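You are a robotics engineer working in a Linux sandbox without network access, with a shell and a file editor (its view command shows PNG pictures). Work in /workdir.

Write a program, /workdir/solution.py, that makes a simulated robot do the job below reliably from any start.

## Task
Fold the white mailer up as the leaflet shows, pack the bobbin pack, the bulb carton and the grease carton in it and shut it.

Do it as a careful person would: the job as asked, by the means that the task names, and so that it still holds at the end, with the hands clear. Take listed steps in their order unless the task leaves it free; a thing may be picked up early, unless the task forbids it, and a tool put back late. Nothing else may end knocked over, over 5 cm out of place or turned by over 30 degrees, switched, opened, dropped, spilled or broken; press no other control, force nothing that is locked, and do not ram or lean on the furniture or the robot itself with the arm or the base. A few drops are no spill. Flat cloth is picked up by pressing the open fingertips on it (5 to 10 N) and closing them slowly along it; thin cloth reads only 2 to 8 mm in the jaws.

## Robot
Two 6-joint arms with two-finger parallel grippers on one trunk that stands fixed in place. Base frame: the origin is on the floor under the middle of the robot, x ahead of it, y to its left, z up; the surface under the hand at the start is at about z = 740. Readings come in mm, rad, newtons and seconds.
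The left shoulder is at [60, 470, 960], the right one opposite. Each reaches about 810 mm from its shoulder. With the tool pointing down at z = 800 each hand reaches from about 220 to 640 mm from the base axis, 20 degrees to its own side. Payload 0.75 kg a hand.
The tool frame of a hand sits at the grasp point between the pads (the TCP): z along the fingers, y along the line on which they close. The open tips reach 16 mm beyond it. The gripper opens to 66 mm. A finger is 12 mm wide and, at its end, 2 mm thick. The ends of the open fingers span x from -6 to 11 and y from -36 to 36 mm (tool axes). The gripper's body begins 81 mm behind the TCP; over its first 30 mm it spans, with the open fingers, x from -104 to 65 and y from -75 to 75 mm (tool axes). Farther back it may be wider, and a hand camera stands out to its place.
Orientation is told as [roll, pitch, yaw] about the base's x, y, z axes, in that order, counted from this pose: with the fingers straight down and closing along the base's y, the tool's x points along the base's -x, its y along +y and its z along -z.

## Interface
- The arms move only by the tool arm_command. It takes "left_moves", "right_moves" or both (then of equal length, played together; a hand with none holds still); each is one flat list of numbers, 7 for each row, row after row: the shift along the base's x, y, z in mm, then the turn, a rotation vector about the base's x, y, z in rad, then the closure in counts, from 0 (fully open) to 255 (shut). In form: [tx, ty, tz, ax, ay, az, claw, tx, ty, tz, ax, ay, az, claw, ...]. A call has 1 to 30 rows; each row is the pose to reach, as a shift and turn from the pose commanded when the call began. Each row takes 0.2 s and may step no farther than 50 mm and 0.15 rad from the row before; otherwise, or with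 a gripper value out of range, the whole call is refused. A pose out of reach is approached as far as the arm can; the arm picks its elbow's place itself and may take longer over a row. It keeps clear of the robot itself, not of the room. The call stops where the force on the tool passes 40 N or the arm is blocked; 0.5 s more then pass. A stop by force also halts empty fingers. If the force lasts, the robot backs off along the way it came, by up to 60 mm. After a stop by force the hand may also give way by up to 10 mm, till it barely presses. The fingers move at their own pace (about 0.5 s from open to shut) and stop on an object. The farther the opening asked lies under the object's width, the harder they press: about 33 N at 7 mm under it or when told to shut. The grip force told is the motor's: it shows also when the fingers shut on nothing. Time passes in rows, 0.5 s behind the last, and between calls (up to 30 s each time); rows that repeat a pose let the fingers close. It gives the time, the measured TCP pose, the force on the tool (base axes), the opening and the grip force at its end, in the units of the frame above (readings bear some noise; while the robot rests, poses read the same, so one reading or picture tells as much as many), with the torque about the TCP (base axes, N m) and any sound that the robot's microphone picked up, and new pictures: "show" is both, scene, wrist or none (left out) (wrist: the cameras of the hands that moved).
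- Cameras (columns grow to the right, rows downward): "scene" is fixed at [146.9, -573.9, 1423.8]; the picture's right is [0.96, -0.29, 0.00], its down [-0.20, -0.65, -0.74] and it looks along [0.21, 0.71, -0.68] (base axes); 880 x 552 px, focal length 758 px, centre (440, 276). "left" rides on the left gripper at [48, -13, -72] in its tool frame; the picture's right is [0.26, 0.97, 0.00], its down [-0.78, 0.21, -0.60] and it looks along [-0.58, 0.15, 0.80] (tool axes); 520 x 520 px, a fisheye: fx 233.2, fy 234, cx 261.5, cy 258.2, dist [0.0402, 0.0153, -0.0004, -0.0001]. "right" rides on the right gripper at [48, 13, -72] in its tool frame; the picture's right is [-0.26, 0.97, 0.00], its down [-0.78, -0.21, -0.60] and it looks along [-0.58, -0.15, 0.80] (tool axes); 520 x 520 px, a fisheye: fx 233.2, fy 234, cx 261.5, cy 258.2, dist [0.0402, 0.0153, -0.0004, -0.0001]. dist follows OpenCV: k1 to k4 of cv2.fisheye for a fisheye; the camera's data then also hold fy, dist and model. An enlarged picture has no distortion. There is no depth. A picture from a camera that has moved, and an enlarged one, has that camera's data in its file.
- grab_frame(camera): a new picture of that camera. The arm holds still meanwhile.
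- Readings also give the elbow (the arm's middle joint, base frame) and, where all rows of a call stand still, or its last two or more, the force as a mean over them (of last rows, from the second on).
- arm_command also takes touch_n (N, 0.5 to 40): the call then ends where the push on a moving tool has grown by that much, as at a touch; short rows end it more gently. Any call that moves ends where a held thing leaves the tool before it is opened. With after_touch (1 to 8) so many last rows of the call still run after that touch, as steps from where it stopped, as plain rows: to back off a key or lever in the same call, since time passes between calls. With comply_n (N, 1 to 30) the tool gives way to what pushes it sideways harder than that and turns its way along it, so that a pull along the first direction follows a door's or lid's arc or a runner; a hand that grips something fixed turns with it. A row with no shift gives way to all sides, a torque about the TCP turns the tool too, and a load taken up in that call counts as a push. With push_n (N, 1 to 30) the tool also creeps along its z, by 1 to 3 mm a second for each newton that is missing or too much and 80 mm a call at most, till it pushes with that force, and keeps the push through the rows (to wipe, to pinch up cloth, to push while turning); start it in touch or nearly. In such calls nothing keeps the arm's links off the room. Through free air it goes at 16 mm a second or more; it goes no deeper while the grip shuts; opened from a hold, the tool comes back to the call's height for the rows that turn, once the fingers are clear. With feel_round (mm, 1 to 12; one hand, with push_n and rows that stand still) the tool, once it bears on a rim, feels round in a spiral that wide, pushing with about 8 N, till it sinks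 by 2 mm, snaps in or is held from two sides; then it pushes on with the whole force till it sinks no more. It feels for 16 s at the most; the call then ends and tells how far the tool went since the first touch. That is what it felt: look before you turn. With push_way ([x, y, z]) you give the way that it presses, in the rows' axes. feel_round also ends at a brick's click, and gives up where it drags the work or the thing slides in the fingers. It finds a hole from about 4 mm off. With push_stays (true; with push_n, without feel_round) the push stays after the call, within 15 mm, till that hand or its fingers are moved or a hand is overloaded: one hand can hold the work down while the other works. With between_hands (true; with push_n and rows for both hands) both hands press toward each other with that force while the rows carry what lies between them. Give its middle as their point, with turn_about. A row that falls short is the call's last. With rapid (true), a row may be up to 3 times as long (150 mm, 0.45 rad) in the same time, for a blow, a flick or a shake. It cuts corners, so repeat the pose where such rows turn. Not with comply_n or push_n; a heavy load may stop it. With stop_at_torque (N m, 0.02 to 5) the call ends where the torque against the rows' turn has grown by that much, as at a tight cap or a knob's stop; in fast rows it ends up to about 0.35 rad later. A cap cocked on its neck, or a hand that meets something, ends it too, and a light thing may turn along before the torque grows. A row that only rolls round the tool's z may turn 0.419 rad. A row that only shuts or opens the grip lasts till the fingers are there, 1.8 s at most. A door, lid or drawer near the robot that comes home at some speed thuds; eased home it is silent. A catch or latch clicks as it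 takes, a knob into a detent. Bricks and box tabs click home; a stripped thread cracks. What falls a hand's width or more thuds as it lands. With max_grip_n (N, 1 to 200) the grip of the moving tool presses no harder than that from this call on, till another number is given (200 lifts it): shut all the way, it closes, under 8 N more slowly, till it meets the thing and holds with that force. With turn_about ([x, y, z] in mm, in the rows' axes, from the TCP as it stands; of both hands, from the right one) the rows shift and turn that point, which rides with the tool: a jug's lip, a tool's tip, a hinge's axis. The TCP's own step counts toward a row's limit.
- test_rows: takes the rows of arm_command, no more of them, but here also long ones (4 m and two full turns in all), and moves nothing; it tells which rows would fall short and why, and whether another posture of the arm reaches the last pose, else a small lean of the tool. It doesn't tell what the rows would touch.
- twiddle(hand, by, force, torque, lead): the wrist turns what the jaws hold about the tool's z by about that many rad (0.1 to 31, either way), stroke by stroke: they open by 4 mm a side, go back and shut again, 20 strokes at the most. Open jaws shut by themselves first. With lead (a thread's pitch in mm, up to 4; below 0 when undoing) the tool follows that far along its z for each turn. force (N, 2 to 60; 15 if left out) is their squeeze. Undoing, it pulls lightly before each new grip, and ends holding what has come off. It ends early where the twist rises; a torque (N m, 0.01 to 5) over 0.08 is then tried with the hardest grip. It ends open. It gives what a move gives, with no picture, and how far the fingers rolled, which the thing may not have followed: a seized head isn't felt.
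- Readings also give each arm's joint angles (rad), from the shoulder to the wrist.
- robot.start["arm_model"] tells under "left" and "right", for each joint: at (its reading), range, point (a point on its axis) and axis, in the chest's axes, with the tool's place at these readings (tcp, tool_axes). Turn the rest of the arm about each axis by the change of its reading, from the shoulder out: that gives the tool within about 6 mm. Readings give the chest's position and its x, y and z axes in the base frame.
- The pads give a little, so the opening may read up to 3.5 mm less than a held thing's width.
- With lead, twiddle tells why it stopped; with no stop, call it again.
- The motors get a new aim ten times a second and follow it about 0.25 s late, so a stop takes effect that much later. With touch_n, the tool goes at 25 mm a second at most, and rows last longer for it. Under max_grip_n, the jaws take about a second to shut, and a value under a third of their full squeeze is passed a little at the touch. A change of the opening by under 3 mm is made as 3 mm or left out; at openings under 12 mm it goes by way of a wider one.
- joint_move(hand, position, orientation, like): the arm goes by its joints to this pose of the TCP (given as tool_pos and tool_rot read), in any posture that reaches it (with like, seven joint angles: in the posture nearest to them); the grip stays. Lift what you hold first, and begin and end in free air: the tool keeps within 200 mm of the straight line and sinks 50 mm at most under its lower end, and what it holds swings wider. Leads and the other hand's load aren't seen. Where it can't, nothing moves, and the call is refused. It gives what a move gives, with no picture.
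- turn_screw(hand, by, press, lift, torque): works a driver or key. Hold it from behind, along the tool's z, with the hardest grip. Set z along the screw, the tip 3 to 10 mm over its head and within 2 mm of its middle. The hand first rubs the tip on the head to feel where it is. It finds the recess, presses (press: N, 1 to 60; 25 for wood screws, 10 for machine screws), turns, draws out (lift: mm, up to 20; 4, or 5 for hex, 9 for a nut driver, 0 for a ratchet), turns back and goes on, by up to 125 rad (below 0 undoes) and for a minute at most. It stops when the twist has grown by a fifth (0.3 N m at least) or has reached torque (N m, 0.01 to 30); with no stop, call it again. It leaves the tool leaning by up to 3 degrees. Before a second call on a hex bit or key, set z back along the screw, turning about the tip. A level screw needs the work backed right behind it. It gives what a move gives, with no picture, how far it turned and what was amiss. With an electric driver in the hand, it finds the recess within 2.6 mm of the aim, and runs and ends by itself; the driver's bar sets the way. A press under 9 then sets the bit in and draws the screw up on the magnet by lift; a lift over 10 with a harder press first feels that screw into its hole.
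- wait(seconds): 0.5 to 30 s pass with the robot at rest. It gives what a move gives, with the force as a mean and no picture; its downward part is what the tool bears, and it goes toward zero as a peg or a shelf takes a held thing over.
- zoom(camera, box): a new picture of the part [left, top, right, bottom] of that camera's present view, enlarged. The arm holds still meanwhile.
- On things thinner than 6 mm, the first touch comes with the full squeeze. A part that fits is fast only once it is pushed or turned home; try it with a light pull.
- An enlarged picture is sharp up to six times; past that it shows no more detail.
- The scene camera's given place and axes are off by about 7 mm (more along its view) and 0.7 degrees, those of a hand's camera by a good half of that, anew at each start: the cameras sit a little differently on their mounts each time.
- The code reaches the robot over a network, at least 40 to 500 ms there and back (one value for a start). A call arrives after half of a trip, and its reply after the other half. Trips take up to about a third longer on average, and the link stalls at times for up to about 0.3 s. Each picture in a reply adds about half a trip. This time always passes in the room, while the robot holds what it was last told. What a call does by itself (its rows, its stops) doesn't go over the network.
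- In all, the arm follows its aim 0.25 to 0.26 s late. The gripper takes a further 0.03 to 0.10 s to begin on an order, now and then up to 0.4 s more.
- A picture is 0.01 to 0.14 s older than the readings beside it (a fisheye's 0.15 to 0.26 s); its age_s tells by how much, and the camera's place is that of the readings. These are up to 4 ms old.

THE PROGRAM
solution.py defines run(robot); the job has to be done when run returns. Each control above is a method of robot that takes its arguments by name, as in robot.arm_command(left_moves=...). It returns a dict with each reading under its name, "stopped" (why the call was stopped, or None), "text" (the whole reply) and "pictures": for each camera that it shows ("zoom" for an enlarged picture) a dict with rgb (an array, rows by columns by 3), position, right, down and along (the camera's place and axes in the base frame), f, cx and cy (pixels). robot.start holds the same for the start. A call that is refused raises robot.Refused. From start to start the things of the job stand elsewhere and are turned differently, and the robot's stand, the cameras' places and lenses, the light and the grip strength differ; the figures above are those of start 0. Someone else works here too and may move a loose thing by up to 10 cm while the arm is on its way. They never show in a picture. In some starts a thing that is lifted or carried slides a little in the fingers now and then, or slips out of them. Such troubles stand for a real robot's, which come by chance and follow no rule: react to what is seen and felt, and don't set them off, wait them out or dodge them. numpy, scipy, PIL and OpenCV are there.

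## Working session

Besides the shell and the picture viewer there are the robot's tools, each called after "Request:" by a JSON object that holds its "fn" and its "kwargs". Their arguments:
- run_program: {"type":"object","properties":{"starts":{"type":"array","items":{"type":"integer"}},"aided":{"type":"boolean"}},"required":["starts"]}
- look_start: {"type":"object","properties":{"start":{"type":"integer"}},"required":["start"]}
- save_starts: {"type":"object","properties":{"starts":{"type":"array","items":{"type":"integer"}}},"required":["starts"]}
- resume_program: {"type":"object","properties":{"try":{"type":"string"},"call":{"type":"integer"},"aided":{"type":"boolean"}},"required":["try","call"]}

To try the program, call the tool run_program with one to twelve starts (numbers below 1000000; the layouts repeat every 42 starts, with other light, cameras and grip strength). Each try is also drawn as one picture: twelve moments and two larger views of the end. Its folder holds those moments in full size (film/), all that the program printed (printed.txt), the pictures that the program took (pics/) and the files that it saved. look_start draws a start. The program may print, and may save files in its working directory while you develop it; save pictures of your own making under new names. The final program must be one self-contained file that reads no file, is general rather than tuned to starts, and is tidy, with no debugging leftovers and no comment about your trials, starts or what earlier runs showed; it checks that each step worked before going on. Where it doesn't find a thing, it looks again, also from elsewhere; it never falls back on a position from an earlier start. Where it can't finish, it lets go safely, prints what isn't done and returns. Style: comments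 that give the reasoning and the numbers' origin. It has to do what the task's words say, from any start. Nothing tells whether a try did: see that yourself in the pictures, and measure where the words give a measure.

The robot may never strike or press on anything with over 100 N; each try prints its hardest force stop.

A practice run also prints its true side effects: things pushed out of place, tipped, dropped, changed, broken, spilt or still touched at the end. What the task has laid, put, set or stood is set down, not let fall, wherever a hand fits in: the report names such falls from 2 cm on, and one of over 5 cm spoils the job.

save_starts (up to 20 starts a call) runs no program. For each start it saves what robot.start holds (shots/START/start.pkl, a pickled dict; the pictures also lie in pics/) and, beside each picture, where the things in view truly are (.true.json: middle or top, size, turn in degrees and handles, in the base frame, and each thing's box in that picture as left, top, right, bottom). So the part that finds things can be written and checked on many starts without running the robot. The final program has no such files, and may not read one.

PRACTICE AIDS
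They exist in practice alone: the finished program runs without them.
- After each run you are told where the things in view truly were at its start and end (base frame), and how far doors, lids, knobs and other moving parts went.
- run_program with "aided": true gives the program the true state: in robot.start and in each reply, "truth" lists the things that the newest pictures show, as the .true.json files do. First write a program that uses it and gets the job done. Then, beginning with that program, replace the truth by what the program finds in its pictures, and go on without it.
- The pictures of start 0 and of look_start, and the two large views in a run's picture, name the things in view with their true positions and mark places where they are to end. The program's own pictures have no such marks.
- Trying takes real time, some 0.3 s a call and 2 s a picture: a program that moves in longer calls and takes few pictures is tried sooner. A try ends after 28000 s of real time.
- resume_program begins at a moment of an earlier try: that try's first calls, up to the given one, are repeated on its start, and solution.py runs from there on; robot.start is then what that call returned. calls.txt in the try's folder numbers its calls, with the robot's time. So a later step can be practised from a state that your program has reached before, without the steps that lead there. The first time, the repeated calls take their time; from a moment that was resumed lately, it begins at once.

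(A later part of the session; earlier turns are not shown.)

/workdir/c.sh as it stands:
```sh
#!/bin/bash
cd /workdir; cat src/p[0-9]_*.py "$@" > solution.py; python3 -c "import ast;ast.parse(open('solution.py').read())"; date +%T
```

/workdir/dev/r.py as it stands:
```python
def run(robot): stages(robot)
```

```bash
cd /workdir && cat src/p1_core.py
```

```text
from collections import namedtuple
from contextlib import suppress
from functools import partial
from itertools import chain

import cv2
import numpy as np
from scipy.optimize import least_squares, minimize
from scipy.spatial import cKDTree
from scipy.spatial.transform import Rotation

HANDS = ("left", "right")
X, Y, Z = np.eye(3)


# ---------------------------------------------------------------- geometry

def vec(*values):
    return np.array(values, float)


def unit(v):
    return np.asarray(v, float) / np.linalg.norm(v)


def turn(v):
    """Rotation matrix of a rotation vector (Rodrigues)."""
    angle = np.sqrt(v[0] * v[0] + v[1] * v[1] + v[2] * v[2])
    if angle < 1e-12:
        return np.eye(3)
    k = np.array([[0, -v[2], v[1]], [v[2], 0, -v[0]], [-v[1], v[0], 0]]) / angle
    return np.eye(3) + np.sin(angle) * k + (1 - np.cos(angle)) * (k @ k)


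def about(axis, degrees):
    return turn(unit(axis) * np.radians(degrees))


def cos(degrees):
    return np.cos(np.radians(degrees))


def sin(degrees):
    return np.sin(np.radians(degrees))


def compass(degrees):
    return vec(cos(degrees), sin(degrees), 0)


def rotvec(matrix):
    return Rotation.from_matrix(matrix).as_rotvec()


def tool_axes(reading):
    """Columns: the tool's x, y, z for a [roll, pitch, yaw] reading."""
    return Rotation.from_euler("xyz", reading).as_matrix() @ np.diag([-1.0, 1.0, -1.0])


def camera_axes(picture):
    axes = np.column_stack([picture[k] for k in ("right", "down", "along")])
    return Rotation.from_matrix(axes).as_matrix()


def pointing(way, side):
    """Tool axes with the fingers along `way` and the camera toward `side`."""
    z = unit(way)
    x = unit(side - z * (z @ side))
    return np.column_stack([x, np.cross(z, x), z])


def leaning(azimuth, lean, camera):
    """Tool axes of a hand whose body leans toward one compass direction and has its camera toward another."""
    return pointing(-Z - np.tan(np.radians(lean)) * compass(azimuth), compass(camera))


# ---------------------------------------------------------------- arms

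class Unfinished(Exception):
    """A step has not worked."""


JOINTS = [0, 1, 3, 4, 5, 6]      # the third of the seven readings is a dummy
TIP = vec(2.3, 0, 16)
WRIST = vec(0, 0, -199.75)
SLACK = vec(4.7, 2, 9, 3.2, 2.8, 6.3) * 1e-3
LOADED_SLACK = vec(0, 0.56, 0, 0, 0, 0)
SAG = vec(5.5, 2.75, 2.9, 11.5, 11.5, 14) * 1e-3
ROW_TURN = 0.11
REACH = 585
HAND_LENGTH = 216
Goal = namedtuple("Goal", "tip rot gap push", defaults=[np.zeros(3)])

# The hand's shape, measured in pictures of one hand taken by the other: cross sections
# (distance behind the fingertips, x from, x to, y from, y to) in tool axes.
FINGER = [(0, -5.2, 5.2, 0, 1.5), (54, -25, 14, 5, 25), (56, -26, 25, 5, 26), (76, -31, 25, 7, 26), (92, -21, 15, 7, 26)]
BLOCKS = [[(90, -40, 25, -78, 78), (120, -40, 25, -78, 78)],          # the fingers' rail
          [(110, -118, -30, -27, 27), (160, -118, -30, -27, 27)],     # the unused depth camera
          [(120, -32, 32, -34, 34), (240, -32, 32, -34, 34)],         # motors
          [(88, 25, 65, -25, 25), (112, 25, 65, -25, 25)]]            # the fisheye


def solid(front, back):
    """Points that fill the piece between two cross sections."""
    points = []
    for t in np.linspace(0, 1, 2 + int((back[0] - front[0]) / 12)):
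        depth, x0, x1, y0, y1 = vec(*front) * (1 - t) + vec(*back) * t
        points += [(x, y, -depth) for x in np.linspace(x0, x1, 2 + int((x1 - x0) / 20))
                   for y in np.linspace(y0, y1, 2 + int((y1 - y0) / 20))]
    return np.array(points)


FINGER_PIECES = [solid(*pair) for pair in zip(FINGER, FINGER[1:])]
BLOCK_PIECES = [solid(*pair) for pair in BLOCKS]
BALL = 40 * np.vstack([np.eye(3), -np.eye(3)])


def hand_pieces(tip, rot, gap):
    """The hand as a list of convex clouds of points; the fisheye comes last."""
    fingers = [(piece + Y * gap / 2) * (1, side, 1) for side in (1, -1) for piece in FINGER_PIECES]
    return [piece @ rot.T + tip for piece in fingers + BLOCK_PIECES]


class Arm:
    """One arm: its chain, its calibration and what it was last told."""

    def __init__(self, name, start):
        model = start["arm_model"][name]
        chest = vec(*start["chest position"])
        self.name = name
        self.rest = vec(*model["at"])[JOINTS]
        self.limits = np.array(model["range"])[JOINTS]
        self.points = np.array(model["point"])[JOINTS] + chest
        self.axes = np.array([unit(model["axis"][j]) for j in JOINTS])
        self.tcp = vec(*model["tcp"]) + chest
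        self.frame = Rotation.from_matrix(np.array(model["tool_axes"]).T).as_matrix()
        self.offsets = np.zeros(6)       # true joint angles less the readings
        self.mount = np.zeros(6)         # the camera's shift and turn, in its own axes
        self.white = None                # how white card looks to the camera
        self.gap = start[name + "_grip_width"]
        self.push = np.zeros(3)
        self.q = self.rest.copy()
        self.read(start)
        self.lag = np.zeros(6)           # where in its slack each joint's command stands
        self.order = self.q + self.sag(self.q)
        self.aim = self.q.copy()         # where the last path was to end
        picture = start["pictures"][name]
        _, _, tcp, rot = self.chain(self.q)
        self.lens = (rot.T @ (picture["position"] - tcp), rot.T @ camera_axes(picture))

    def chain(self, q):
        """Joint points, joint axes, TCP and tool axes at the angles q."""
        rot, shift = np.eye(3), np.zeros(3)
        points, axes = np.empty((6, 3)), np.empty((6, 3))
        for j in range(6):
            points[j], axes[j] = rot @ self.points[j] + shift, rot @ self.axes[j]
            rot = rot @ turn(self.axes[j] * (q[j] - self.rest[j]))
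            shift = points[j] - rot @ self.points[j]
        return points, axes, rot @ self.tcp + shift, rot @ self.frame

    def solve(self, tcp, rot, q):
        """Joint angles near q for a TCP pose, or None."""
        for _ in range(40):
            points, axes, at, now = self.chain(q)
            miss = np.r_[(tcp - at) / 200, rotvec(rot @ now.T)]
            if np.abs(miss).max() < 2e-5:
                return q
            jac = np.vstack([np.cross(axes, at - points).T / 200, axes.T])
            step = np.linalg.solve(jac.T @ jac + 1e-6 * np.eye(6), jac.T @ miss)
            q = q + step * min(1, 0.3 / np.abs(step).max())
        return None

    def load(self, q):
        points, axes, tcp, rot = self.chain(q)
        masses = [(1, 0.79, points[1] + 0.75 * (points[2] - points[1])),
                  (2, 0.32, (points[2] + points[3]) / 2), (3, 0.41, (points[3] + points[4]) / 2),
                  (5, 0.70, tcp + rot @ vec(-20, 0, -100))]
        return vec(*[sum(np.cross(at - points[j], vec(0, 0, -9.81e-3 * kg)) @ axes[j]
                         for last, kg, at in masses if last >= j) for j in range(6)])

    def sag(self, q, push=None):
        """How far each joint's command must lie ahead to bear the arm and to push."""
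        torque = -self.load(q)
        if push is not None:
            points, axes, tcp, rot = self.chain(q)
            torque += np.cross(axes, tcp + rot @ TIP - points) @ push / 1000
        return SAG * torque

    def read(self, reply):
        """Joint angles from the TCP reading, which is finer than their own."""
        coarse = vec(*reply[self.name + "_joint angles"])[JOINTS]
        points, axes, tcp, rot = self.chain(coarse)
        miss = vec(*reply[self.name + "_tool_pos"]) - tcp
        jac = np.cross(axes, tcp - points).T
        self.q = coarse + jac.T @ np.linalg.solve(jac @ jac.T + 100 * np.eye(3), miss)
        self.width = reply[self.name + "_grip_width"]
        self.force = vec(*reply[self.name + "_wrist_force"])

    def pose(self, q=None):
        """True place of the fingertips and true tool axes."""
        _, _, tcp, rot = self.chain((self.q if q is None else q) + self.offsets)
        return tcp + rot @ TIP, rot

    def links(self, q):
        """Points along the middle of the upper arm and of the forearm, which are about 80 mm thick."""
        joints = self.chain(q + self.offsets)[0]
        return np.vstack([np.linspace(a, b, 10) for a, b in (joints[1:3], joints[2:5:2])])

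    def reach(self, target, lever, q):
        """Turn the first three joints of q till the point `lever` of the tool is on the target."""
        q = q.copy()
        for _ in range(40):
            points, axes, tcp, rot = self.chain(q + self.offsets)
            at = tcp + rot @ lever
            if np.abs(target - at).max() < 0.01:
                return q
            step = np.linalg.lstsq(np.cross(axes[:3], at - points[:3]).T, target - at, rcond=None)[0]
            q[:3] += step * min(1, 0.3 / np.abs(step).max())
        raise Unfinished(f"the {self.name} arm cannot reach {np.round(target)}")

    def angles(self, tip, rot):
        """Joint readings that put the fingertips there, with the elbow up and the wrist unwound."""
        q = self.reach(tip + rot @ (WRIST - TIP), WRIST, self.rest)
        q[3:] = -self.offsets[3:]
        _, axes, _, straight = self.chain(q + self.offsets)
        sense = np.sign(axes[3] @ straight[:, 2])
        q[3:] += Rotation.from_matrix(straight.T @ rot).as_euler("ZYZ") * vec(sense, 1, sense)
        q = self.reach(tip, TIP, q)
        if (q < self.limits[:, 0]).any() or (q > self.limits[:, 1]).any():
            raise Unfinished(f"the {self.name} arm's joints do not allow the pose at {np.round(tip)}")
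        return q

    def camera(self, q, offsets=None, mount=None):
        """True place and axes of the hand's camera."""
        offsets = self.offsets if offsets is None else offsets
        mount = self.mount if mount is None else mount
        _, _, tcp, rot = self.chain(q + offsets)
        return tcp + rot @ (self.lens[0] + self.lens[1] @ mount[:3]), rot @ self.lens[1] @ turn(mount[3:])

    def leg(self, old_q, old, q, new, count, straight):
        """Steps of (angles, gap, push) from one goal to the next.

        The wrist's joints turn evenly, which never winds one up; with `straight` the others keep the tips on a line.
        """
        steps = []
        for t in np.arange(1, count + 1) / count:
            between = old_q + t * (q - old_q)
            if straight:
                between = self.reach(old.tip + t * (new.tip - old.tip), TIP, between)
            steps.append((between, old.gap + t * (new.gap - old.gap), old.push + t * (new.push - old.push)))
        return steps

    def cut(self, old_q, old, q, new, pace):
        """How many rows a leg needs, and whether it can go straight without stretching the arm."""
        try:
            angles, straight = [step[0] for step in self.leg(old_q, old, q, new, 8, True)], True
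            if max(self.span(between) for between in angles) > max(REACH, self.span(old_q) + 5, self.span(q) + 5):
                raise Unfinished("stretched")
        except Unfinished:
            angles, straight = np.linspace(old_q, q, 9)[1:], False
        angles = np.array([old_q, *angles])
        stride = np.linalg.norm(np.diff([self.pose(between)[0] for between in angles], axis=0), axis=1).max()
        swing = np.abs(np.diff(angles, axis=0)).sum(1).max()
        return max(1, 8 * stride / pace, 8 * swing / ROW_TURN, np.linalg.norm(new.push - old.push) / 5), straight

    def span(self, q):
        """The wrist's distance from the shoulder."""
        points, _, tcp, rot = self.chain(q)
        return np.linalg.norm(tcp + rot @ WRIST - points[1])

    def rows(self, steps):
        """Rows of one call that lead the joints through (angles, gap, push) steps."""
        _, _, tcp0, rot0 = self.chain(self.order)
        rows = []
        for q, gap, push in steps:
            ahead = self.sag(q, push)
            strain, slack = ahead - self.sag(q), SLACK + LOADED_SLACK * np.abs(ahead)
            self.lag = np.clip(self.lag + 8 * (q - self.aim), -slack, slack)
            self.lag = np.where(np.abs(strain) > slack, slack * np.sign(strain), self.lag)
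            self.aim, self.gap, self.push = q, gap, push
            self.order = q + ahead + self.lag
            _, _, tcp, rot = self.chain(self.order)
            claw = np.clip(255 * (1 - gap / 66), 0, 255)
            rows += [*(tcp - tcp0), *rotvec(rot @ rot0.T), round(claw)]
        return [float(v) for v in rows]

    def take_stock(self, before):
        """After a free move: the command is whatever explains the readings."""
        sag = self.sag(self.q)
        slack = SLACK + LOADED_SLACK * np.abs(sag)
        driven = (np.abs(self.q - before) > 3e-3) & (np.abs(self.lag) >= 0.9 * slack)
        self.lag = np.where(driven, self.lag, np.clip(self.order - sag - self.q, -slack, slack))
        self.aim, self.push = self.q.copy(), np.zeros(3)
        self.order = self.q + sag + self.lag


class Rig:
    """Both arms, moved along paths of (fingertip place, tool axes, gap)."""

    def __init__(self, robot):
        self.robot = robot
        self.arms = {name: Arm(name, robot.start) for name in HANDS}
        self.reply, self.clicks = robot.start, 0

    def note(self, reply):
        self.reply = reply
        self.clicks += str(reply.get("heard")).count("click")
        for arm in self.arms.values():
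            arm.read(reply)

    def plan(self, paths, pace, touching):
        """Cut the paths into rows of at most `pace` mm; the hands keep in step."""
        plans = {name: [] for name in paths}
        last = {name: (arm.aim, Goal(*arm.pose(arm.aim), arm.gap, arm.push)) for name, arm in self.arms.items()}
        for k in range(max(map(len, paths.values()))):
            goals = {name: path[min(k, len(path) - 1)] for name, path in paths.items()}
            ends = {name: (self.arms[name].angles(goal.tip, goal.rot), goal) for name, goal in goals.items()}
            if touching and any(np.abs(ends[name][0] - last[name][0]).max() > 1.8 for name in paths):
                raise Unfinished("the wrist would have to unwind in the middle of the work")
            cuts = {name: self.arms[name].cut(*last[name], *ends[name], pace) for name in paths}
            count = int(np.ceil(max(rows for rows, _ in cuts.values()) - 0.01))
            for name, steps in plans.items():
                steps += self.arms[name].leg(*last[name], *ends[name], count, cuts[name][1])
            last = ends
        return plans

    def move(self, pace=28, touching=False, **options):
        """Follow left= and right= paths. Unless `touching`, the hands end in free air. False if a grip is lost."""
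        paths = {name: options.pop(name) for name in HANDS if name in options}
        paths = {name: path if isinstance(path, list) else [path] for name, path in paths.items()}
        plans = self.plan(paths, pace, touching)
        for first in range(0, len(next(iter(plans.values()))), 30):
            before = {name: dict(vars(self.arms[name])) for name in plans}
            rows = {name + "_moves": self.arms[name].rows(steps[first:first + 30]) for name, steps in plans.items()}
            try:
                self.note(self.robot.arm_command(**rows, **options))
            except self.robot.Refused as refusal:
                for name in plans:
                    vars(self.arms[name]).update(before[name])
                raise Unfinished(f"a move was refused ({refusal})") from refusal
            stopped = self.reply["stopped"] or "out of reach" * ("out of reach" in self.reply["text"])
            if stopped or not touching:
                for name in plans:
                    self.arms[name].take_stock(before[name]["q"])
            if "held thing left" in stopped:
                return False
            if stopped:
                raise Unfinished(f"a move was cut short ({stopped[:70]})")
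        return True

    def settle(self, within=0.8, tries=4, **goals):
        """Nudge the hands onto their goals."""
        for _ in range(tries):
            off = {name: goal for name, goal in goals.items()
                   if np.linalg.norm(self.arms[name].pose()[0] - goal[0]) > within}
            if not off:
                break
            self.move(**off)

    def look(self, name):
        """A picture by one hand's camera, with both arms blanked out."""
        self.seen = self.robot.grab_frame(camera=name)
        return View(self.seen["pictures"][name], self.arms[name], self.arms.values())
```

```bash
cd /workdir && ./c.sh dev/d2.py dev/r.py && cat src/p2_mailer.py src/p5_cell.py
```

```text
07:35:12


# ---------------------------------------------------------------- the mailer

TABLE = 740.0
CARD = 3.0
LEFT, RIGHT = -1, 1


def mirrored(half):
    return half + [(-x, y) for x, y in half[::-1]]


# The flat blank, traced from rectified pictures: x to its right, y toward its lid, from the middle of its bottom.
# name: (the panel it hangs on, a point of its crease, the way it points when flat, outline anticlockwise)
PANELS = {
    "base": (None, (0, 0), None, mirrored([(83.3, -54), (83.3, 54)])),
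    "front": ("base", (0, -54), -Y, mirrored([(0, -95.5), (7.4, -98.6), (10.5, -106), (80, -106), (80, -54)])),
    "back": ("base", (0, 54), Y, mirrored([(80, 54), (80, 107)])),
    "lid": ("back", (0, 107), Y, mirrored([(72.3, 107), (72.3, 211.5)])),
    "flap": ("lid", (0, 211.5), Y, mirrored([(67.3, 211.5), (67.3, 236), (65.6, 244.4), (60.9, 251.6), (53.7, 256.3),
                                             (45.3, 258)])),
}
EAR = [(80, 56.5), (126, 56.5), (129.3, 60), (129.3, 88), (104.5, 102.2), (80, 104.2)]
for _side in (LEFT, RIGHT):
    for _name, _parent, _x, _outline in [
            ("front ear", "front", 80, [(x, -y) for x, y in EAR[::-1]]),
            ("back ear", "back", 80, EAR),
            ("outer", "base", 83.3, [(83.3, -55), (136.4, -55), (136.4, 55), (83.3, 55)]),
            ("top", ("outer", _side), 136.4, [(136.4, -51.2), (143.1, -51.2), (143.1, 51.2), (136.4, 51.2)]),
            ("inner", ("top", _side), 143.1, [(143.1, -51), (193.4, -47.6), (193.4, -38), (196.2, -38), (196.2, -18),
                                              (193.4, -18), (193.4, 18), (196.2, 18), (196.2, 38), (193.4, 38),
                                              (193.4, 47.6), (143.1, 51)]),
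            ("wing", "lid", 72.3, [(72.3, 109.3), (80, 110.3), (88.5, 114.7), (100, 126), (108.7, 138.6), (115.7, 154),
                                   (115.7, 189.4), (72.3, 204.2)])]:
        PANELS[_name, _side] = (_parent, (_side * _x, 0), _side * X, [(_side * x, y) for x, y in _outline[::_side]])
NAMES = list(PANELS)
HINGES = NAMES[1:]
FLAT = dict.fromkeys(HINGES, 0.1)        # how far the creases of the unfolded blank may be off


def title(name):
    return f"{'left' if name[1] == LEFT else 'right'} {name[0]} panel" if isinstance(name, tuple) else f"{name} panel"


def lineage(name):
    return [] if name is None else [name] + lineage(PANELS[name][0])


CARRIES = np.array([[hinge in lineage(name) for hinge in HINGES] for name in NAMES])
GRID, CORNER = 0.5, vec(-200, -110)      # a chart of the blank that tells which panel a point is on
CHART = np.full((750, 800), -1, np.int32)
for _k, _panel in enumerate(PANELS.values()):
    cv2.fillPoly(CHART, [np.round((np.array(_panel[3]) - CORNER) / GRID).astype(np.int32)], _k)


def panel_at(points):
    cells = np.round((points - CORNER) / GRID).clip(0, (799, 749)).astype(int)
    return CHART[cells[..., 1], cells[..., 0]]


def trace_edges():
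    """Points 4 mm apart on all outlines: place, outward normal, panel, and whether the card is cut there."""
    found = []
    for k, panel in enumerate(PANELS.values()):
        corners = np.array(panel[3], float)
        for a, b in zip(corners, np.roll(corners, -1, axis=0)):
            count = int(np.linalg.norm(b - a) / 4)
            for t in (np.arange(count) + 0.5) / count:
                point, out = a + t * (b - a), unit(b - a)[::-1] * (1, -1)
                found.append(((*point, CARD / 2), (*out, 0), k, panel_at(point + 0.9 * out) < 0))
    return map(np.array, zip(*found))


EDGE_POINT, EDGE_OUT, EDGE_PANEL, EDGE_CUT = trace_edges()
FACE_POINT = np.array([(x, y, CARD / 2) for x in range(-196, 197, 7) for y in range(-105, 258, 7)])
FACE_POINT = FACE_POINT[panel_at(FACE_POINT[:, :2]) >= 0]


class Mailer:
    """Where the mailer's bottom lies (x, y, yaw) and how far each crease is folded, in degrees."""

    def __init__(self, x, y, yaw, folds=()):
        self.site, self.origin, self.rot = vec(x, y, yaw), vec(x, y, TABLE), about(Z, yaw)
        self.folds = {**dict.fromkeys(HINGES, 0.0), **dict(folds)}

    def at(self, site):
        return Mailer(*site, self.folds)

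    def bent(self, folds):
        return Mailer(*self.site, {**self.folds, **folds})

    def nudged(self, change):
        return Mailer(*self.site + change[:3], {n: self.folds[n] + c for n, c in zip(HINGES, change[3:])})

    def world(self, points):
        return np.asarray(points, float) @ self.rot.T + self.origin

    def local(self, points):
        return (points - self.origin) @ self.rot

    def goal(self, tip, rot, gap, push=(0, 0, 0)):
        return Goal(self.world(tip), self.rot @ rot, gap, self.rot @ push)

    def frames(self):
        """Rotations and shifts that take the panels from the flat blank to their places in the room."""
        frames = {"base": (self.rot, self.origin)}
        for name in HINGES:
            parent, crease, way, _ = PANELS[name]
            rot, shift = frames[parent]
            own, crease = turn(vec(way[1], -way[0], 0) * np.radians(self.folds[name])), vec(*crease, CARD / 2)
            frames[name] = rot @ own, shift + rot @ (crease - own @ crease)
        return map(np.array, zip(*frames.values()))

    def placed(self, points, panels):
        rots, shifts = self.frames()
        return np.einsum("nij,nj->ni", rots[panels], points) + shifts[panels]

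    def outline(self):
        return self.placed(EDGE_POINT[EDGE_CUT], EDGE_PANEL[EDGE_CUT])

    def cloud(self):
        return np.vstack([self.outline(), self.placed(FACE_POINT, panel_at(FACE_POINT[:, :2]))])


# ---------------------------------------------------------------- getting about and looking

LOOKOUTS = [(260, -100), (130, -220), (380, -60)]


def hand_of(side):
    return HANDS[side == RIGHT]


def side_of(hand):
    return RIGHT if hand == "right" else LEFT


class Cell:
    """The robot with all that it knows of the room, and moves that keep clear of it."""

    def __init__(self, robot):
        self.robot, self.rig = robot, Rig(robot)
        self.arms = self.rig.arms
        self.box = self.table = None
        self.cartons, self.sittings = {}, []

    def gauge(self, hand, without=(), load=None, mailer=None):
        """A function of joint angles and gap: the room that is left round that arm, in mm.

        The need grows from nothing at the fingertips to 14 mm at the hand's body. `load` is a held thing, in tool axes.
        """
        arm, other = self.arms[hand], self.arms[hand_of(-side_of(hand))]
        things = {**self.cartons, "mailer": mailer or self.box}
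        clouds = [thing.cloud() for name, thing in things.items() if thing and name not in without]
        tree = cKDTree(np.vstack([vec(0, 0, 0), *clouds, *([self.table.board] if self.table else [])]))
        partner = hand_pieces(*other.pose(), other.width) + [BALL + point for point in other.links(other.q)]
        partner = cKDTree(np.zeros((1, 3)) if "partner" in without else np.vstack(partner))

        def room(q, gap):
            tip, rot = arm.pose(q)
            own = np.vstack(hand_pieces(0, np.eye(3), gap) + ([] if load is None else [load]))
            points = np.vstack([own @ rot.T + tip, arm.links(q)[12:]])
            need = np.r_[np.clip(-0.13 * own[:, 2] - 1, 0, 14), [55] * 8]
            slab = points[:, ::2] - SLAB
            free = np.minimum.reduce([tree.query(points, distance_upper_bound=90)[0], points[:, 2] - TABLE + 4,
                                      partner.query(points, distance_upper_bound=110)[0] - 12,
                                      np.linalg.norm(slab.clip(0), axis=1) + slab.max(1).clip(None, 0)])
            return (free - need).min()
        return room

    def ease(self, hand, goals, room):
        """The least room along some goals; nearness to a stretched arm, a straight wrist or a joint's end counts too."""
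        arm, least = self.arms[hand], np.inf
        for goal in goals:
            try:
                q = arm.angles(goal.tip, goal.rot)
            except Unfinished:
                return -np.inf
            joints = min(q[4] - 0.25, (q - arm.limits[:, 0]).min(), (arm.limits[:, 1] - q).min())
            least = min(least, (REACH + 10 - arm.span(q)) / 2, 60 * joints, room(q, goal.gap))
        return least

    def here(self, hand):
        arm = self.arms[hand]
        return Goal(*arm.pose(arm.aim), arm.gap)

    def travel(self, hand, goal, without=(), load=None, pace=28):
        """Take a hand through free air to a goal, by the shortest of some detours that leaves room."""
        arm, room, aside = self.arms[hand], self.gauge(hand, without, load), -side_of(hand) * Y
        ends = [(arm.aim, self.here(hand)), (arm.angles(goal.tip, goal.rot), goal)]
        tight = [room(q, end.gap) for q, end in ends]

        def spare(a, b):
            """Room beyond the 8 mm wanted on the way, or beyond what the ends themselves have."""
            rows, straight = arm.cut(*a, *b, 12)
            return min(room(q, gap) + 1 - min(8, *(t + 60 * np.abs(q - end[0]).sum() for t, end in zip(tight, ends)))
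                       for q, gap, _ in arm.leg(*a, *b, int(rows) + 1, straight))

        def exits(q, end):
            back, found = -end.rot[:, 2], [(0, (q, end))]
            for way in (40 * Z, 100 * Z, 200 * Z, 80 * back, 80 * back + 120 * Z, 120 * aside + 60 * Z,
                        100 * aside - 80 * X + 120 * Z, 150 * aside - 60 * X + 240 * Z):
                moved = end._replace(tip=end.tip + way)
                if self.ease(hand, [moved], room) > 0:
                    found.append((np.linalg.norm(way), (arm.angles(moved.tip, moved.rot), moved)))
            return found

        best, known = (spare(*ends), []), {}
        if best[0] < 0:
            outs, ins = exits(*ends[0]), exits(*ends[1])
            for _, i, k in sorted((a[0] + b[0], i, k) for i, a in enumerate(outs) for k, b in enumerate(ins))[1:]:
                out, into = outs[i][1], ins[k][1]
                for key, leg in (((0, i), (ends[0], out)), ((1, k), (into, ends[1]))):
                    if key not in known:
                        known[key] = spare(*leg)
                least = min(known[0, i], known[1, k])
                if least > best[0]:
                    best = max(best, (min(least, spare(out, into)), [out[1], into[1]]), key=lambda way: way[0])
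                if best[0] >= 0:
                    break
        if best[0] < -9:
            raise Unfinished(f"the {hand} hand has no free way to {np.round(goal.tip)}")
        self.rig.move(**{hand: best[1] + [goal]}, pace=pace)

    def withdraw(self, hand):
        """Out of the other hand's way, on its own side."""
        side, room = side_of(hand), self.gauge(hand)
        goals = [Goal(vec(x, 60 - side * out, TABLE + up), leaning(-90 * side, 12, 180), 66)
                 for x, out, up in ((330, 320, 190), (330, 360, 240), (290, 400, 280))]
        goal = max(goals, key=lambda goal: min(10, self.ease(hand, [goal], room)))
        if np.linalg.norm(self.here(hand).tip - goal.tip) > 15:
            self.travel(hand, goal)

    def give_way(self, hand):
        """Get the other hand out of this one's way."""
        self.withdraw(hand_of(-side_of(hand)))

    # Goals below are tuples (tip, axes, gap[, push]) in the mailer's own frame.

    def fly(self, hand, goal, **options):
        self.travel(hand, self.box.goal(*goal), **options)

    def go(self, hand, *goals, **options):
        return self.rig.move(**{hand: [self.box.goal(*goal) for goal in goals]}, **options)

    def settle(self, hand, goal):
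        self.rig.settle(**{hand: self.box.goal(*goal)})

    def at(self, hand):
        return self.box.local(self.arms[hand].pose()[0])

    def axes(self, hand):
        return self.box.rot.T @ self.arms[hand].pose()[1]

    def choose(self, hand, paths, without=(), enough=4):
        """The first of some paths that leaves enough room, else the roomiest."""
        room = self.gauge(hand, without)
        return max(paths, key=lambda path: min(enough, self.ease(hand, [self.box.goal(*g) for g in path], room)))

    def sweep(self, paths, chunk=3, pace=6, most=14):
        """Follow paths against a load, in short pieces; what a soft arm falls short by is added to the next piece."""
        bias = {hand: np.zeros(3) for hand in paths}
        for first in range(0, max(map(len, paths.values())), chunk):
            pieces = {hand: path[first:first + chunk] for hand, path in paths.items()}
            self.rig.move(**{hand: [self.box.goal(g[0] + bias[hand], *g[1:]) for g in piece]
                             for hand, piece in pieces.items()}, pace=pace, touching=True)
            for hand, piece in pieces.items():
                bias[hand] += 0.7 * (piece[-1][0] - self.at(hand))
                bias[hand] *= min(1, most / np.linalg.norm(bias[hand]))

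    def lookout(self, y=(260, -100), leans=(0, 32)):
        """Views of the whole table from high up, first down at its front edge, then ahead at the leaflet."""
        views = []
        for lean in leans:
            goals = {hand: Goal(vec(300, across, 1050), leaning(180, lean, 180), 0) for hand, across in zip(HANDS, y)}
            for hand in sorted(HANDS, key=lambda hand: -self.ease(hand, [goals[hand]], self.gauge(hand))):
                if self.ease(hand, [goals[hand]], self.gauge(hand)) > -5:
                    self.travel(hand, goals[hand])
            views += [self.rig.look(hand) for hand in HANDS]
        return views

    def viewpoints(self, hand, count):
        """Poses that show the blank with the joints set as differently as can be."""
        arm, room, options = self.arms[hand], self.gauge(hand), []
        target = self.box.world((0, 50, 0))
        if hand == "right":
            target[1] = min(target[1], 130)
        for azimuth, lean in [(0, 0)] + [(a, lean) for lean in (22, 42) for a in range(0, 360, 30)]:
            for camera in range(0, 360, 45):
                rot = leaning(azimuth, lean, camera)
                sight = rot @ unit((-0.3, 0, 1))         # between the camera's axis and the fingers
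                for height in (180, 250) if sight[2] < -0.6 else ():
                    goal = Goal(target + sight * height / sight[2] - rot @ (arm.lens[0] - TIP), rot, 66)
                    if goal.tip[2] > TABLE + 70 and self.ease(hand, [goal], lambda q, gap: room(q, gap) - 30) > 8:
                        options.append((arm.angles(goal.tip, rot), goal))
                        break
        options = [(q, goal) for q, goal in options if abs(q[3]) < 2.2]
        if not options:
            return []
        spread = np.array([q for q, _ in options]) * (3, 3, 3, 1, 2, 0.7)
        picks = [np.linalg.norm(spread - spread.mean(0), axis=1).argmin()]
        while len(picks) < min(count, len(spread)):
            picks.append(np.linalg.norm(spread[:, None] - spread[picks], axis=2).min(1).argmax())
        return [options[k][1] for k in sorted(picks, key=lambda k: spread[k, 5])]

    def sit(self, view, wobble):
        """Add a picture of the flat blank to those that the arms are calibrated by."""
        fit = locate([view], self.box, 36, 6, loose=FLAT, wobble=wobble)
        good = fit.hits.sum() > max(50, 0.6 * fit.tries.sum())
        if good:
            self.sittings[-1][1].extend(fit.matches)
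        return good

    def portray(self, count=7):
        """Picture the flat blank from all sides with both hands, and calibrate the arms anew."""
        good = []
        for hand in HANDS:
            self.give_way(hand)
            for goal in self.viewpoints(hand, count):
                self.travel(hand, goal)
                good.append(self.sit(self.rig.look(hand), 2))
            whites = [view.white for _, matches in self.sittings for view, *_ in matches if view.arm.name == hand]
            self.arms[hand].white = np.median(whites, axis=0) if whites else None
        box, self.blur, settings = calibrate(self.arms, self.sittings)
        if np.mean(good) < 0.6 or self.blur > 1:
            self.sittings.pop()
            raise Unfinished("the pictures of the flat mailer do not agree")
        self.adopt(box, settings)

    def adopt(self, box, settings):
        self.box = box
        for arm, own in zip(self.arms.values(), settings):
            arm.offsets, arm.mount = own[:6], own[6:]

    def survey(self):
        """Find the blank, calibrate the arms on it, and map the table and the cartons."""
        for across in LOOKOUTS:
            views = self.lookout(across)
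            fit = max((locate([view], Mailer(380, 190, -90), 180, 180, loose=FLAT, wobble=3) for view in views[:3]), key=merit)
            if merit(fit) > 50:
                break
        else:
            raise Unfinished("the flat mailer is not in sight")
        self.box = Mailer(*fit.mailer.site)
        self.sittings = [(self.box, [])]
        for view in views:
            self.sit(view, 3)
        self.adopt(*calibrate(self.arms, self.sittings)[::2])
        self.table = Table(views, self.box)
        self.portray()
        self.table = Table(views, self.box)
        self.find_cartons(CARTONS, views)

    def find_cartons(self, names, views=()):
        """Find cartons on the table, in the given views or else in new ones from several places."""
        missing = list(names)
        for across in (None, *LOOKOUTS):
            views = self.lookout(across) if across else views
            for name in list(missing):
                found = fit_carton(views, name)
                if found and found[1] > 0.4:
                    self.cartons[name] = found[0]
                    missing.remove(name)
            if not missing:
                return
        raise Unfinished(f"the {missing[0]} is not in sight")
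```

```bash
cd /workdir && cat src/p6_hands.py src/p8_run.py
```

```text
# ---------------------------------------------------------------- handling the mailer and the cartons

def posed(row, side=RIGHT):
    """A goal from (x, y, z, azimuth, lean, camera, gap), which are given for the mailer's right side."""
    x, y, z, azimuth, lean, camera, gap = row
    if side == LEFT:
        x, azimuth, camera = -x, 180 - azimuth, 180 - camera
    return vec(x, y, z), leaning(azimuth, lean, camera), gap


def backed(goal, distance):
    """The goal drawn back along its fingers."""
    return goal[0] - distance * goal[1][:, 2], goal[1], goal[2]


def raised(goal, height):
    return goal[0] + height * Z, goal[1], goal[2]


def across(rot, toward):
    """The fingers' closing line, signed to point toward a side."""
    return rot[:, 1] * np.sign(rot[:, 1] @ toward)


def spoke(angle):
    """The way a wall on the back crease points when it is folded so far."""
    return vec(0, cos(angle), sin(angle))


HANDLE = (32, -57, 39, -2, 35, 180, 30)        # the pinch on the front wall
PACKING_LEAN = 17
GRIP = 20
GRASPS = [(lean, end, camera) for end in (1, -1) for lean, camera in ((PACKING_LEAN, 1), (PACKING_LEAN, -1), (32, -1), (45, -1))]
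HANDY_SPOT = vec(400, -130)


class Hands(Cell):
    """Ways to watch, hold and move the mailer and the cartons."""

    pinch = None         # the side whose hand has the front wall, with its place and axes in the mailer's frame
    load = None          # the hand that has a carton, the carton's name and the grasp

    def see(self, *hands, loose=(), search=0):
        """Bring the model up to date; `loose` tells by how many degrees creases may be off, `search` the same of the site."""
        views, before = [self.rig.look(hand) for hand in hands], self.box
        fit = locate(views, before, search, search / 2) if search else follow(views, before, loose)
        if not convincing(fit):
            raise Unfinished("the mailer does not look as it should")
        self.box = fit.mailer
        if self.pinch:
            side, tip, rot = self.pinch
            self.pinch = side, self.box.local(before.world(tip)), self.box.rot.T @ before.rot @ rot
        if np.abs((self.box.site - before.site) * (1, 1, 2)).max() > 25 and not search:
            raise Unfinished("the mailer has moved")

    def review(self, loose):
        """Seek the mailer and the cartons afresh from high up."""
        for across in LOOKOUTS:
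            views = self.lookout(across, leans=(12,))
            fit = follow(views, locate(views, self.box, 132, 42, loose=loose).mailer, loose)
            if convincing(fit):
                self.box = fit.mailer
                return self.find_cartons(list(self.cartons), views)
        raise Unfinished("the mailer is not in sight")

    def get_clear(self):
        """Set down what is held, take the load off and draw both hands back along their fingers."""
        if self.load:
            hand, name, grasp = self.load
            with suppress(Unfinished):
                self.put(*(self.grasp_goal(self.cartons[name], grasp, 0, up) for up in (40, 0.5)))
        if self.pinch:
            with suppress(Unfinished):
                self.let_go()
        self.load = self.pinch = None
        for hand, arm in self.arms.items():
            here = Goal(*arm.pose(), arm.gap)
            gap = min(66, arm.width + 20) if arm.width > arm.gap + 1.2 else arm.gap
            if here.tip[2] < TABLE + 230:
                room = self.gauge(hand)
                ways = [here._replace(tip=here.tip + way, gap=gap) for way in (-60 * here.rot[:, 2], -30 * here.rot[:, 2], 40 * Z)]
                out = max(ways, key=lambda goal: min(0, self.ease(hand, [goal], room)))
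                with suppress(Unfinished):
                    self.rig.move(**{hand: [here] + [here._replace(gap=gap)] * 2 + [out]}, pace=10, max_grip_n=200)

    def insist(self, step, *args, loose=(), tries=4):
        """Do a step. Where it goes wrong, get clear, see how things stand (`loose` names the creases in doubt), and redo it."""
        for attempt in range(tries):
            try:
                if attempt:
                    self.get_clear()
                if attempt and self.sittings:
                    self.review(dict.fromkeys(loose, 15))
                return step(*args)
            except Unfinished as trouble:
                if attempt == tries - 1:
                    raise
                print(f"Trying again: {trouble}.")

    def require(self, name, angle):
        if self.box.folds[name] < angle:
            raise Unfinished(f"the {title(name)} stands at {self.box.folds[name]:.0f} degrees only")

    def expect(self, folds):
        self.box = self.box.bent(folds)

    def hold(self, hand, spot, rot, force, favour=None):
        """Press the card down with both open fingertips; the torque tells how the two share the load."""
        spot, arm = vec(*spot, CARD - 1), self.arms[hand]
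        self.fly(hand, (spot + 12 * Z, rot, 66))
        self.go(hand, (spot, rot, 66), (spot, rot, 66, -force * Z), pace=4, touching=True, max_grip_n=200)
        axis = unit(np.cross(rot[:, 1], Z))
        sense = 0 if favour is None else np.sign(np.cross(favour, Z) @ axis)
        tilt, step, last = 0, 0.8, 0
        for _ in range(8):
            torque = vec(*self.rig.reply[hand + "_torque"]) @ self.box.rot @ axis
            share = torque / max(arm.force[2], 5) / 0.033
            step /= 2 if share * last < 0 else 1
            if abs(share) < 0.45 or (step < 0.5 and share * sense > 0) or step < 0.15:
                break
            last, tilt = share, tilt + step * np.sign(share)
            self.go(hand, (spot, about(axis, tilt) @ rot, 66, -force * Z), touching=True)
        return about(axis, tilt) @ rot

    def unhold(self, hand, height=30):
        tip, rot = self.arms[hand].pose()
        self.rig.move(**{hand: [Goal(tip + up * Z, rot, self.arms[hand].gap) for up in (8, height)]}, pace=8)

    def route(self, site):
        """Sites on the way to a site, each drawn back as far as it takes to miss the leaflet."""
        sites = np.linspace(self.box.site, site, 3 + int(np.abs((site - self.box.site) / (25, 25, 8)).max()))
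        wanted = min(12, self.table.before_leaflet(self.low_outline(self.box)).min())
        for between in sites[1:-1]:
            while self.table.before_leaflet(self.low_outline(self.box.at(between))).min() < wanted:
                between[0] -= 3
        return sites

    @staticmethod
    def low_outline(mailer):
        points = mailer.outline()
        return points[points[:, 2] < TABLE + 30]

    def drag(self, hand, holds, site, force=20):
        """Slide the mailer under two fingertips, which grip card (0.65) better than card grips the table (0.4).

        `holds` are (spot, axes) to choose from. They lie on narrow panels: a wide one cannot be turned on the spot.
        """
        arm, room = self.arms[hand], self.gauge(hand, ["mailer"])

        def worth(hold):
            stroke = np.linalg.norm(self.box.at(site).world((*hold[0], 0)) - self.box.world((*hold[0], 0)))
            slip = max(0, 1.5 * abs(site[2] - self.box.site[2]) - stroke)
            return min(12, self.ease_along(hand, (vec(*hold[0], 20), hold[1], 66), site, room)) - 0.2 * slip

        for _ in range(5):
            if np.abs((self.box.site - site) / (7, 10, 4)).max() < 1:
                return
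            spot, rot = max(holds, key=worth)
            self.fly(hand, (vec(*spot, 55), rot, 66))
            self.see(hand)
            rot = self.hold(hand, spot, rot, force)
            goal = (self.at(hand) * (1, 1, 0) + (CARD - 1) * Z, rot, 66, -force * Z)
            path = [self.box.at(between).goal(*goal) for between in self.route(site)]
            pulls = [0.4 * force * (b.tip - a.tip) / max(np.linalg.norm(b.tip - a.tip), 5) for a, b in zip(path, path[1:])]
            path = [step._replace(push=step.push + pull) for step, pull in zip(path, pulls[:1] + pulls)]
            self.rig.move(**{hand: path}, pace=8, touching=True)
            last = path[-1]
            for _ in range(4):
                miss = (path[-1].tip - arm.pose()[0]) * (1, 1, 0)
                if np.linalg.norm(miss) < 3:
                    break
                last = last._replace(tip=last.tip + 0.8 * miss)
                self.rig.move(**{hand: last}, pace=8, touching=True)
            self.box = self.box.at(site)
            self.go(hand, (self.at(hand) * (1, 1, 0) + (CARD - 1) * Z, *goal[1:]), touching=True)
            self.unhold(hand, 50)
            self.see(hand, search=48)
        if np.abs((self.box.site - site) / (7, 10, 4)).max() > 2:
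            raise Unfinished("the mailer does not slide to where the hands can work on it")

    def ease_along(self, hand, goal, site, room):
        """The room for a hand that rides on the mailer to a site; none if its wrist would have to unwind."""
        goals = [self.box.at(between).goal(*goal) for between in self.route(site)]
        least = self.ease(hand, goals, room)
        if least > -np.inf and np.abs(np.diff([self.arms[hand].angles(*g[:2]) for g in goals], axis=0)).max() > 1:
            return -np.inf
        return least

    def grab(self, side):
        """Pinch the front wall."""
        hand, opened = hand_of(side), posed(HANDLE, side)
        self.fly(hand, backed(opened, 45))
        self.see(hand)
        self.go(hand, backed(opened, 45), opened, pace=10, max_grip_n=200)
        self.settle(hand, opened)
        self.pinch = side, *opened[:2]
        self.bear(*[self.handle()] * 3)

    def handle(self, gap=0, push=0, roll=0, up=0):
        """A goal for the pinching hand; `roll` tips the mailer about the bottom edge on that hand's side."""
        side, tip, rot = self.pinch
        edge, tipped = vec(side * 83, 0, 0), about(Y, side * roll)
        return edge + tipped @ (tip - edge) + up * Z, tipped @ rot, gap, -push * Z

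    def bear(self, *goals, pace=8):
        """Move the pinching hand, and make sure that it still has the wall."""
        hand = hand_of(self.pinch[0])
        self.go(hand, *goals, pace=pace, touching=True)
        if not 1 < self.arms[hand].width < 6:
            raise Unfinished("the front wall is not between the fingers")

    def carry(self, site, up=4):
        """Move the pinched mailer to a site, just off the table."""
        self.bear(self.handle(up=up))
        self.box = self.box.at(site)
        self.bear(self.handle(up=up), self.handle(), pace=10)

    def let_go(self):
        hand, shut, opened = hand_of(self.pinch[0]), self.handle(), self.handle(30)
        self.pinch = None
        self.go(hand, shut, pace=8, touching=True)
        self.go(hand, opened, opened, backed(opened, 45), pace=12)

    # A grasp is (lean, end, camera): the hand leans along the carton toward one end, its camera up (1) or down (-1).

    @staticmethod
    def grasp_goal(carton, grasp, gap=0, up=0):
        lean, end, camera = grasp
        way = carton.yaw + 90 * end
        height = carton.floor + max(7, carton.size[2] / 2 - 1) + up
        return Goal(vec(carton.x, carton.y, height), leaning(way, lean, way + 90 + 90 * camera), gap)

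    def grasp_ease(self, hand, carton, grasp, room):
        return self.ease(hand, [self.grasp_goal(carton, grasp, carton.size[0] + 14, up) for up in (0, 25, 70)], room)

    def sight(self, hand, name):
        """Check a carton's place from close by. False if it has moved; its new place is then known."""
        carton = self.cartons[name]
        found = fit_carton([self.rig.look(hand)], name, carton.floor)
        if not found or found[1] < 0.45:
            self.find_cartons([name])
            return False
        twist = (found[0].yaw - carton.yaw + 90) % 180 - 90
        self.cartons[name] = found[0]._replace(yaw=carton.yaw + twist)
        return (np.hypot(found[0].x - carton.x, found[0].y - carton.y) < 15 and abs(twist) < 15
                and all(found[0].size == carton.size))

    def pick(self, hand, name, grasp):
        """Take a carton up. False if it has moved or did not come along."""
        self.travel(hand, self.grasp_goal(self.cartons[name], grasp, 66, 60))
        if not self.sight(hand, name):
            return False
        carton = self.cartons[name]
        room = self.gauge(hand, [name])
        gap = max((min(66, carton.size[0] + extra) for extra in (26, 20, 14, 10)),
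                  key=lambda gap: min(4, self.ease(hand, [self.grasp_goal(carton, grasp, gap)], room)))
        above, down = (self.grasp_goal(carton, grasp, gap, up) for up in (carton.size[2] / 2 + 10, 0))
        self.rig.move(**{hand: above}, max_grip_n=GRIP)
        self.rig.settle(within=1.5, **{hand: above})
        self.rig.move(**{hand: down}, pace=8)
        self.rig.move(**{hand: [down._replace(gap=0)] * 5})
        if self.holds(hand, carton):
            self.rig.move(**{hand: self.grasp_goal(carton, grasp, 0, 12)}, pace=6)
        if self.holds(hand, carton):
            self.load = hand, name, grasp
            return True
        self.rig.move(**{hand: [self.here(hand)._replace(gap=gap)] * 2 + [self.grasp_goal(carton, grasp, gap, 60)]})
        return False

    def holds(self, hand, carton):
        return abs(self.arms[hand].width - carton.size[0] + 1) < 4

    def put(self, approach, goal):
        """Bring the held carton over the goal and set it down there. False if it was lost on the way."""
        hand, name, grasp = self.load
        carton, arm = self.cartons[name], self.arms[hand]
        held = self.grasp_goal(carton, grasp)
        self.travel(hand, approach, without=[name], load=(carton.cloud() - held.tip) @ held.rot, pace=18)
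        way = unit(approach.tip - goal.tip)
        near = goal._replace(tip=goal.tip + 18 * way)
        if self.holds(hand, carton):
            self.rig.move(**{hand: near}, pace=10)
        if self.holds(hand, carton):
            self.rig.settle(within=1.5, **{hand: near})
            self.rig.move(**{hand: goal}, pace=6)
        arrived, self.load = self.holds(hand, carton), None
        gap = carton.size[0] + 6
        self.rig.move(**{hand: [self.here(hand)._replace(gap=gap)] * 3 + [approach._replace(gap=gap)]}, pace=12)
        return arrived

    def places(self, name, free, yaws):
        """Places (x, y, yaw) for a carton that `free` allows, and the room that they leave round it."""
        places = np.array([(x, y, yaw) for x in range(220, 700, 12) for y in range(-340, 340, 12) for yaw in yaws], float)
        rim = np.array([(x, y, 0) for x in (-0.5, 0.5) for y in (-0.5, 0, 0.5)]) * self.cartons[name].size
        rims = np.einsum("nij,kj->nki", Rotation.from_euler("z", places[:, 2:], degrees=True).as_matrix(), rim)
        rims += (places * (1, 1, 0) + TABLE * Z)[:, None]
        others = cKDTree(np.vstack([vec(0, 0, 0), *(c.cloud() for n, c in self.cartons.items() if n != name)]))
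        spare = np.minimum.reduce([self.table.margin(rims) - 8, free(rims), others.query(rims)[0] - 24]).min(1)
        return places[spare > 0], spare[spare > 0]

    def plan_shift(self, name, free, handy, mailer):
        """A call that lifts a carton to a place that `free` allows, if possible to a `handy` one; or None."""
        carton, (places, spare) = self.cartons[name], self.places(name, free, range(0, 360, 15))
        lengthwise = np.column_stack([-sin(places[:, 2]), cos(places[:, 2]), 0 * spare])

        def span(hand, lean, end):
            wrist = places * (1, 1, 0) + (TABLE + 10 + HAND_LENGTH * cos(lean)) * Z + end * HAND_LENGTH * sin(lean) * lengthwise
            return np.linalg.norm(wrist - self.arms[hand].points[1], axis=1)

        later = np.minimum(span("right", PACKING_LEAN, 1), span("right", PACKING_LEAN, -1))
        options = []
        for hand in HANDS:
            room = self.gauge(hand, [name, "partner"], mailer=mailer)
            for grasp in GRASPS:
                ease = self.grasp_ease(hand, carton, grasp, room)
                if ease > -5:
                    worth = 2 * np.minimum(spare, 15) - 0.3 * (later - 560).clip(0, 100) - 0.02 * later
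                    worth += 6 * min(ease, 3) - 0.1 * grasp[0] + 4 * (hand == "right")
                    within = np.flatnonzero(span(hand, *grasp[:2]) < REACH)
                    options += [(worth[k], hand, grasp, room, carton._replace(x=places[k, 0], y=places[k, 1], yaw=places[k, 2]))
                                for k in within[np.argsort(-worth[within])[:120:2]]]
        plan = None
        for _, hand, grasp, room, there in sorted(options, key=lambda option: -option[0]):
            if self.grasp_ease(hand, there, grasp, room) > 2:
                if handy(there):
                    return partial(self.shift, hand, grasp, there)
                plan = plan or partial(self.shift, hand, grasp, there)
        return plan

    def shift(self, hand, grasp, there):
        self.give_way(hand)
        if self.pick(hand, there.name, grasp):
            if self.put(self.grasp_goal(there, grasp, 0, 40), self.grasp_goal(there, grasp, 0, 0.5)):
                self.cartons[there.name] = there
            else:
                self.find_cartons([there.name])

    def top_goal(self, hand, carton, lean, up=0, push=0):
        """Shut fingertips on a carton's top, with the hand leaning toward its shoulder."""
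        tip = vec(carton.x, carton.y, carton.floor + carton.size[2] + up)
        way = np.degrees(np.arctan2(*(self.arms[hand].points[1] - tip)[1::-1]))
        return Goal(tip, leaning(way, lean, way), 0, -push * Z)

    def plan_haul(self, name, mailer):
        """A call that slides a carton, which no hand can lift to a good place, toward the right hand; or None."""
        carton = self.cartons[name]
        others = [other.cloud() for other in self.cartons.values() if other is not carton]
        things = cKDTree(np.vstack([self.low_outline(mailer), *others])[:, :2])
        places, _ = self.places(name, lambda rims: things.query(rims[..., :2])[0] - 16, [carton.yaw])
        start, rim = vec(carton.x, carton.y), carton.cloud()[:, :2]
        gain = np.linalg.norm(start - HANDY_SPOT) - np.linalg.norm(places[:, :2] - HANDY_SPOT, axis=1)
        rooms = {hand: self.gauge(hand, [name, "partner"], mailer=mailer) for hand in HANDS[::-1]}
        ways = [(hand, lean) for lean in (25, 38, 50) for hand, room in rooms.items()
                if self.ease(hand, [self.top_goal(hand, carton, lean, up) for up in (0, 45)], room) > 0]
        for k in np.argsort(-gain)[:(gain > 30).sum():3] if ways else ():
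            steps = np.linspace(start, places[k, :2], 9)[1:]
            if things.query((steps - start)[:, None] + rim)[0].min() < min(8, things.query(rim)[0].min()):
                continue
            for hand, lean in ways:
                goals = [self.top_goal(hand, carton._replace(x=x, y=y), lean) for x, y in steps[::-2]]
                if self.ease(hand, goals, rooms[hand]) > 2:
                    return partial(self.haul, hand, lean, carton._replace(x=places[k, 0], y=places[k, 1]))
        return None

    def haul(self, hand, lean, there):
        self.give_way(hand)
        self.travel(hand, self.top_goal(hand, self.cartons[there.name], lean, 45)._replace(gap=66))
        if not self.sight(hand, there.name):
            return
        carton = self.cartons[there.name]
        behind = 4 * unit((carton.x - there.x, carton.y - there.y, 0))      # so that the pull does not tip it over
        for stop, heights in ((carton, ((25, 0), (6, 0), (0, 0), (0, 12))), (there, ((0, 12), (0, 0), (45, 0)))):
            goals = [self.top_goal(hand, stop, lean, *height) for height in heights]
            self.rig.move(**{hand: [goal._replace(tip=goal.tip + behind) for goal in goals]}, pace=6, touching=True)
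        self.rig.move(**{hand: self.here(hand)._replace(gap=66)})
        self.find_cartons([there.name], [self.rig.look(hand)])


def run(robot):
    job = Job(robot)
    steps = list(job.steps())
    try:
        while steps:
            _, step, creases = steps[0]
            job.insist(*step, loose=creases)
            steps.pop(0)
        print("The mailer is folded, packed and shut.")
    except Unfinished as trouble:
        print(f"Stopped: {trouble}. Not done: {', '.join(name for name, *_ in steps)}.")
        job.get_clear()
    for hand in HANDS:
        with suppress(Unfinished):
            job.withdraw(hand)
```

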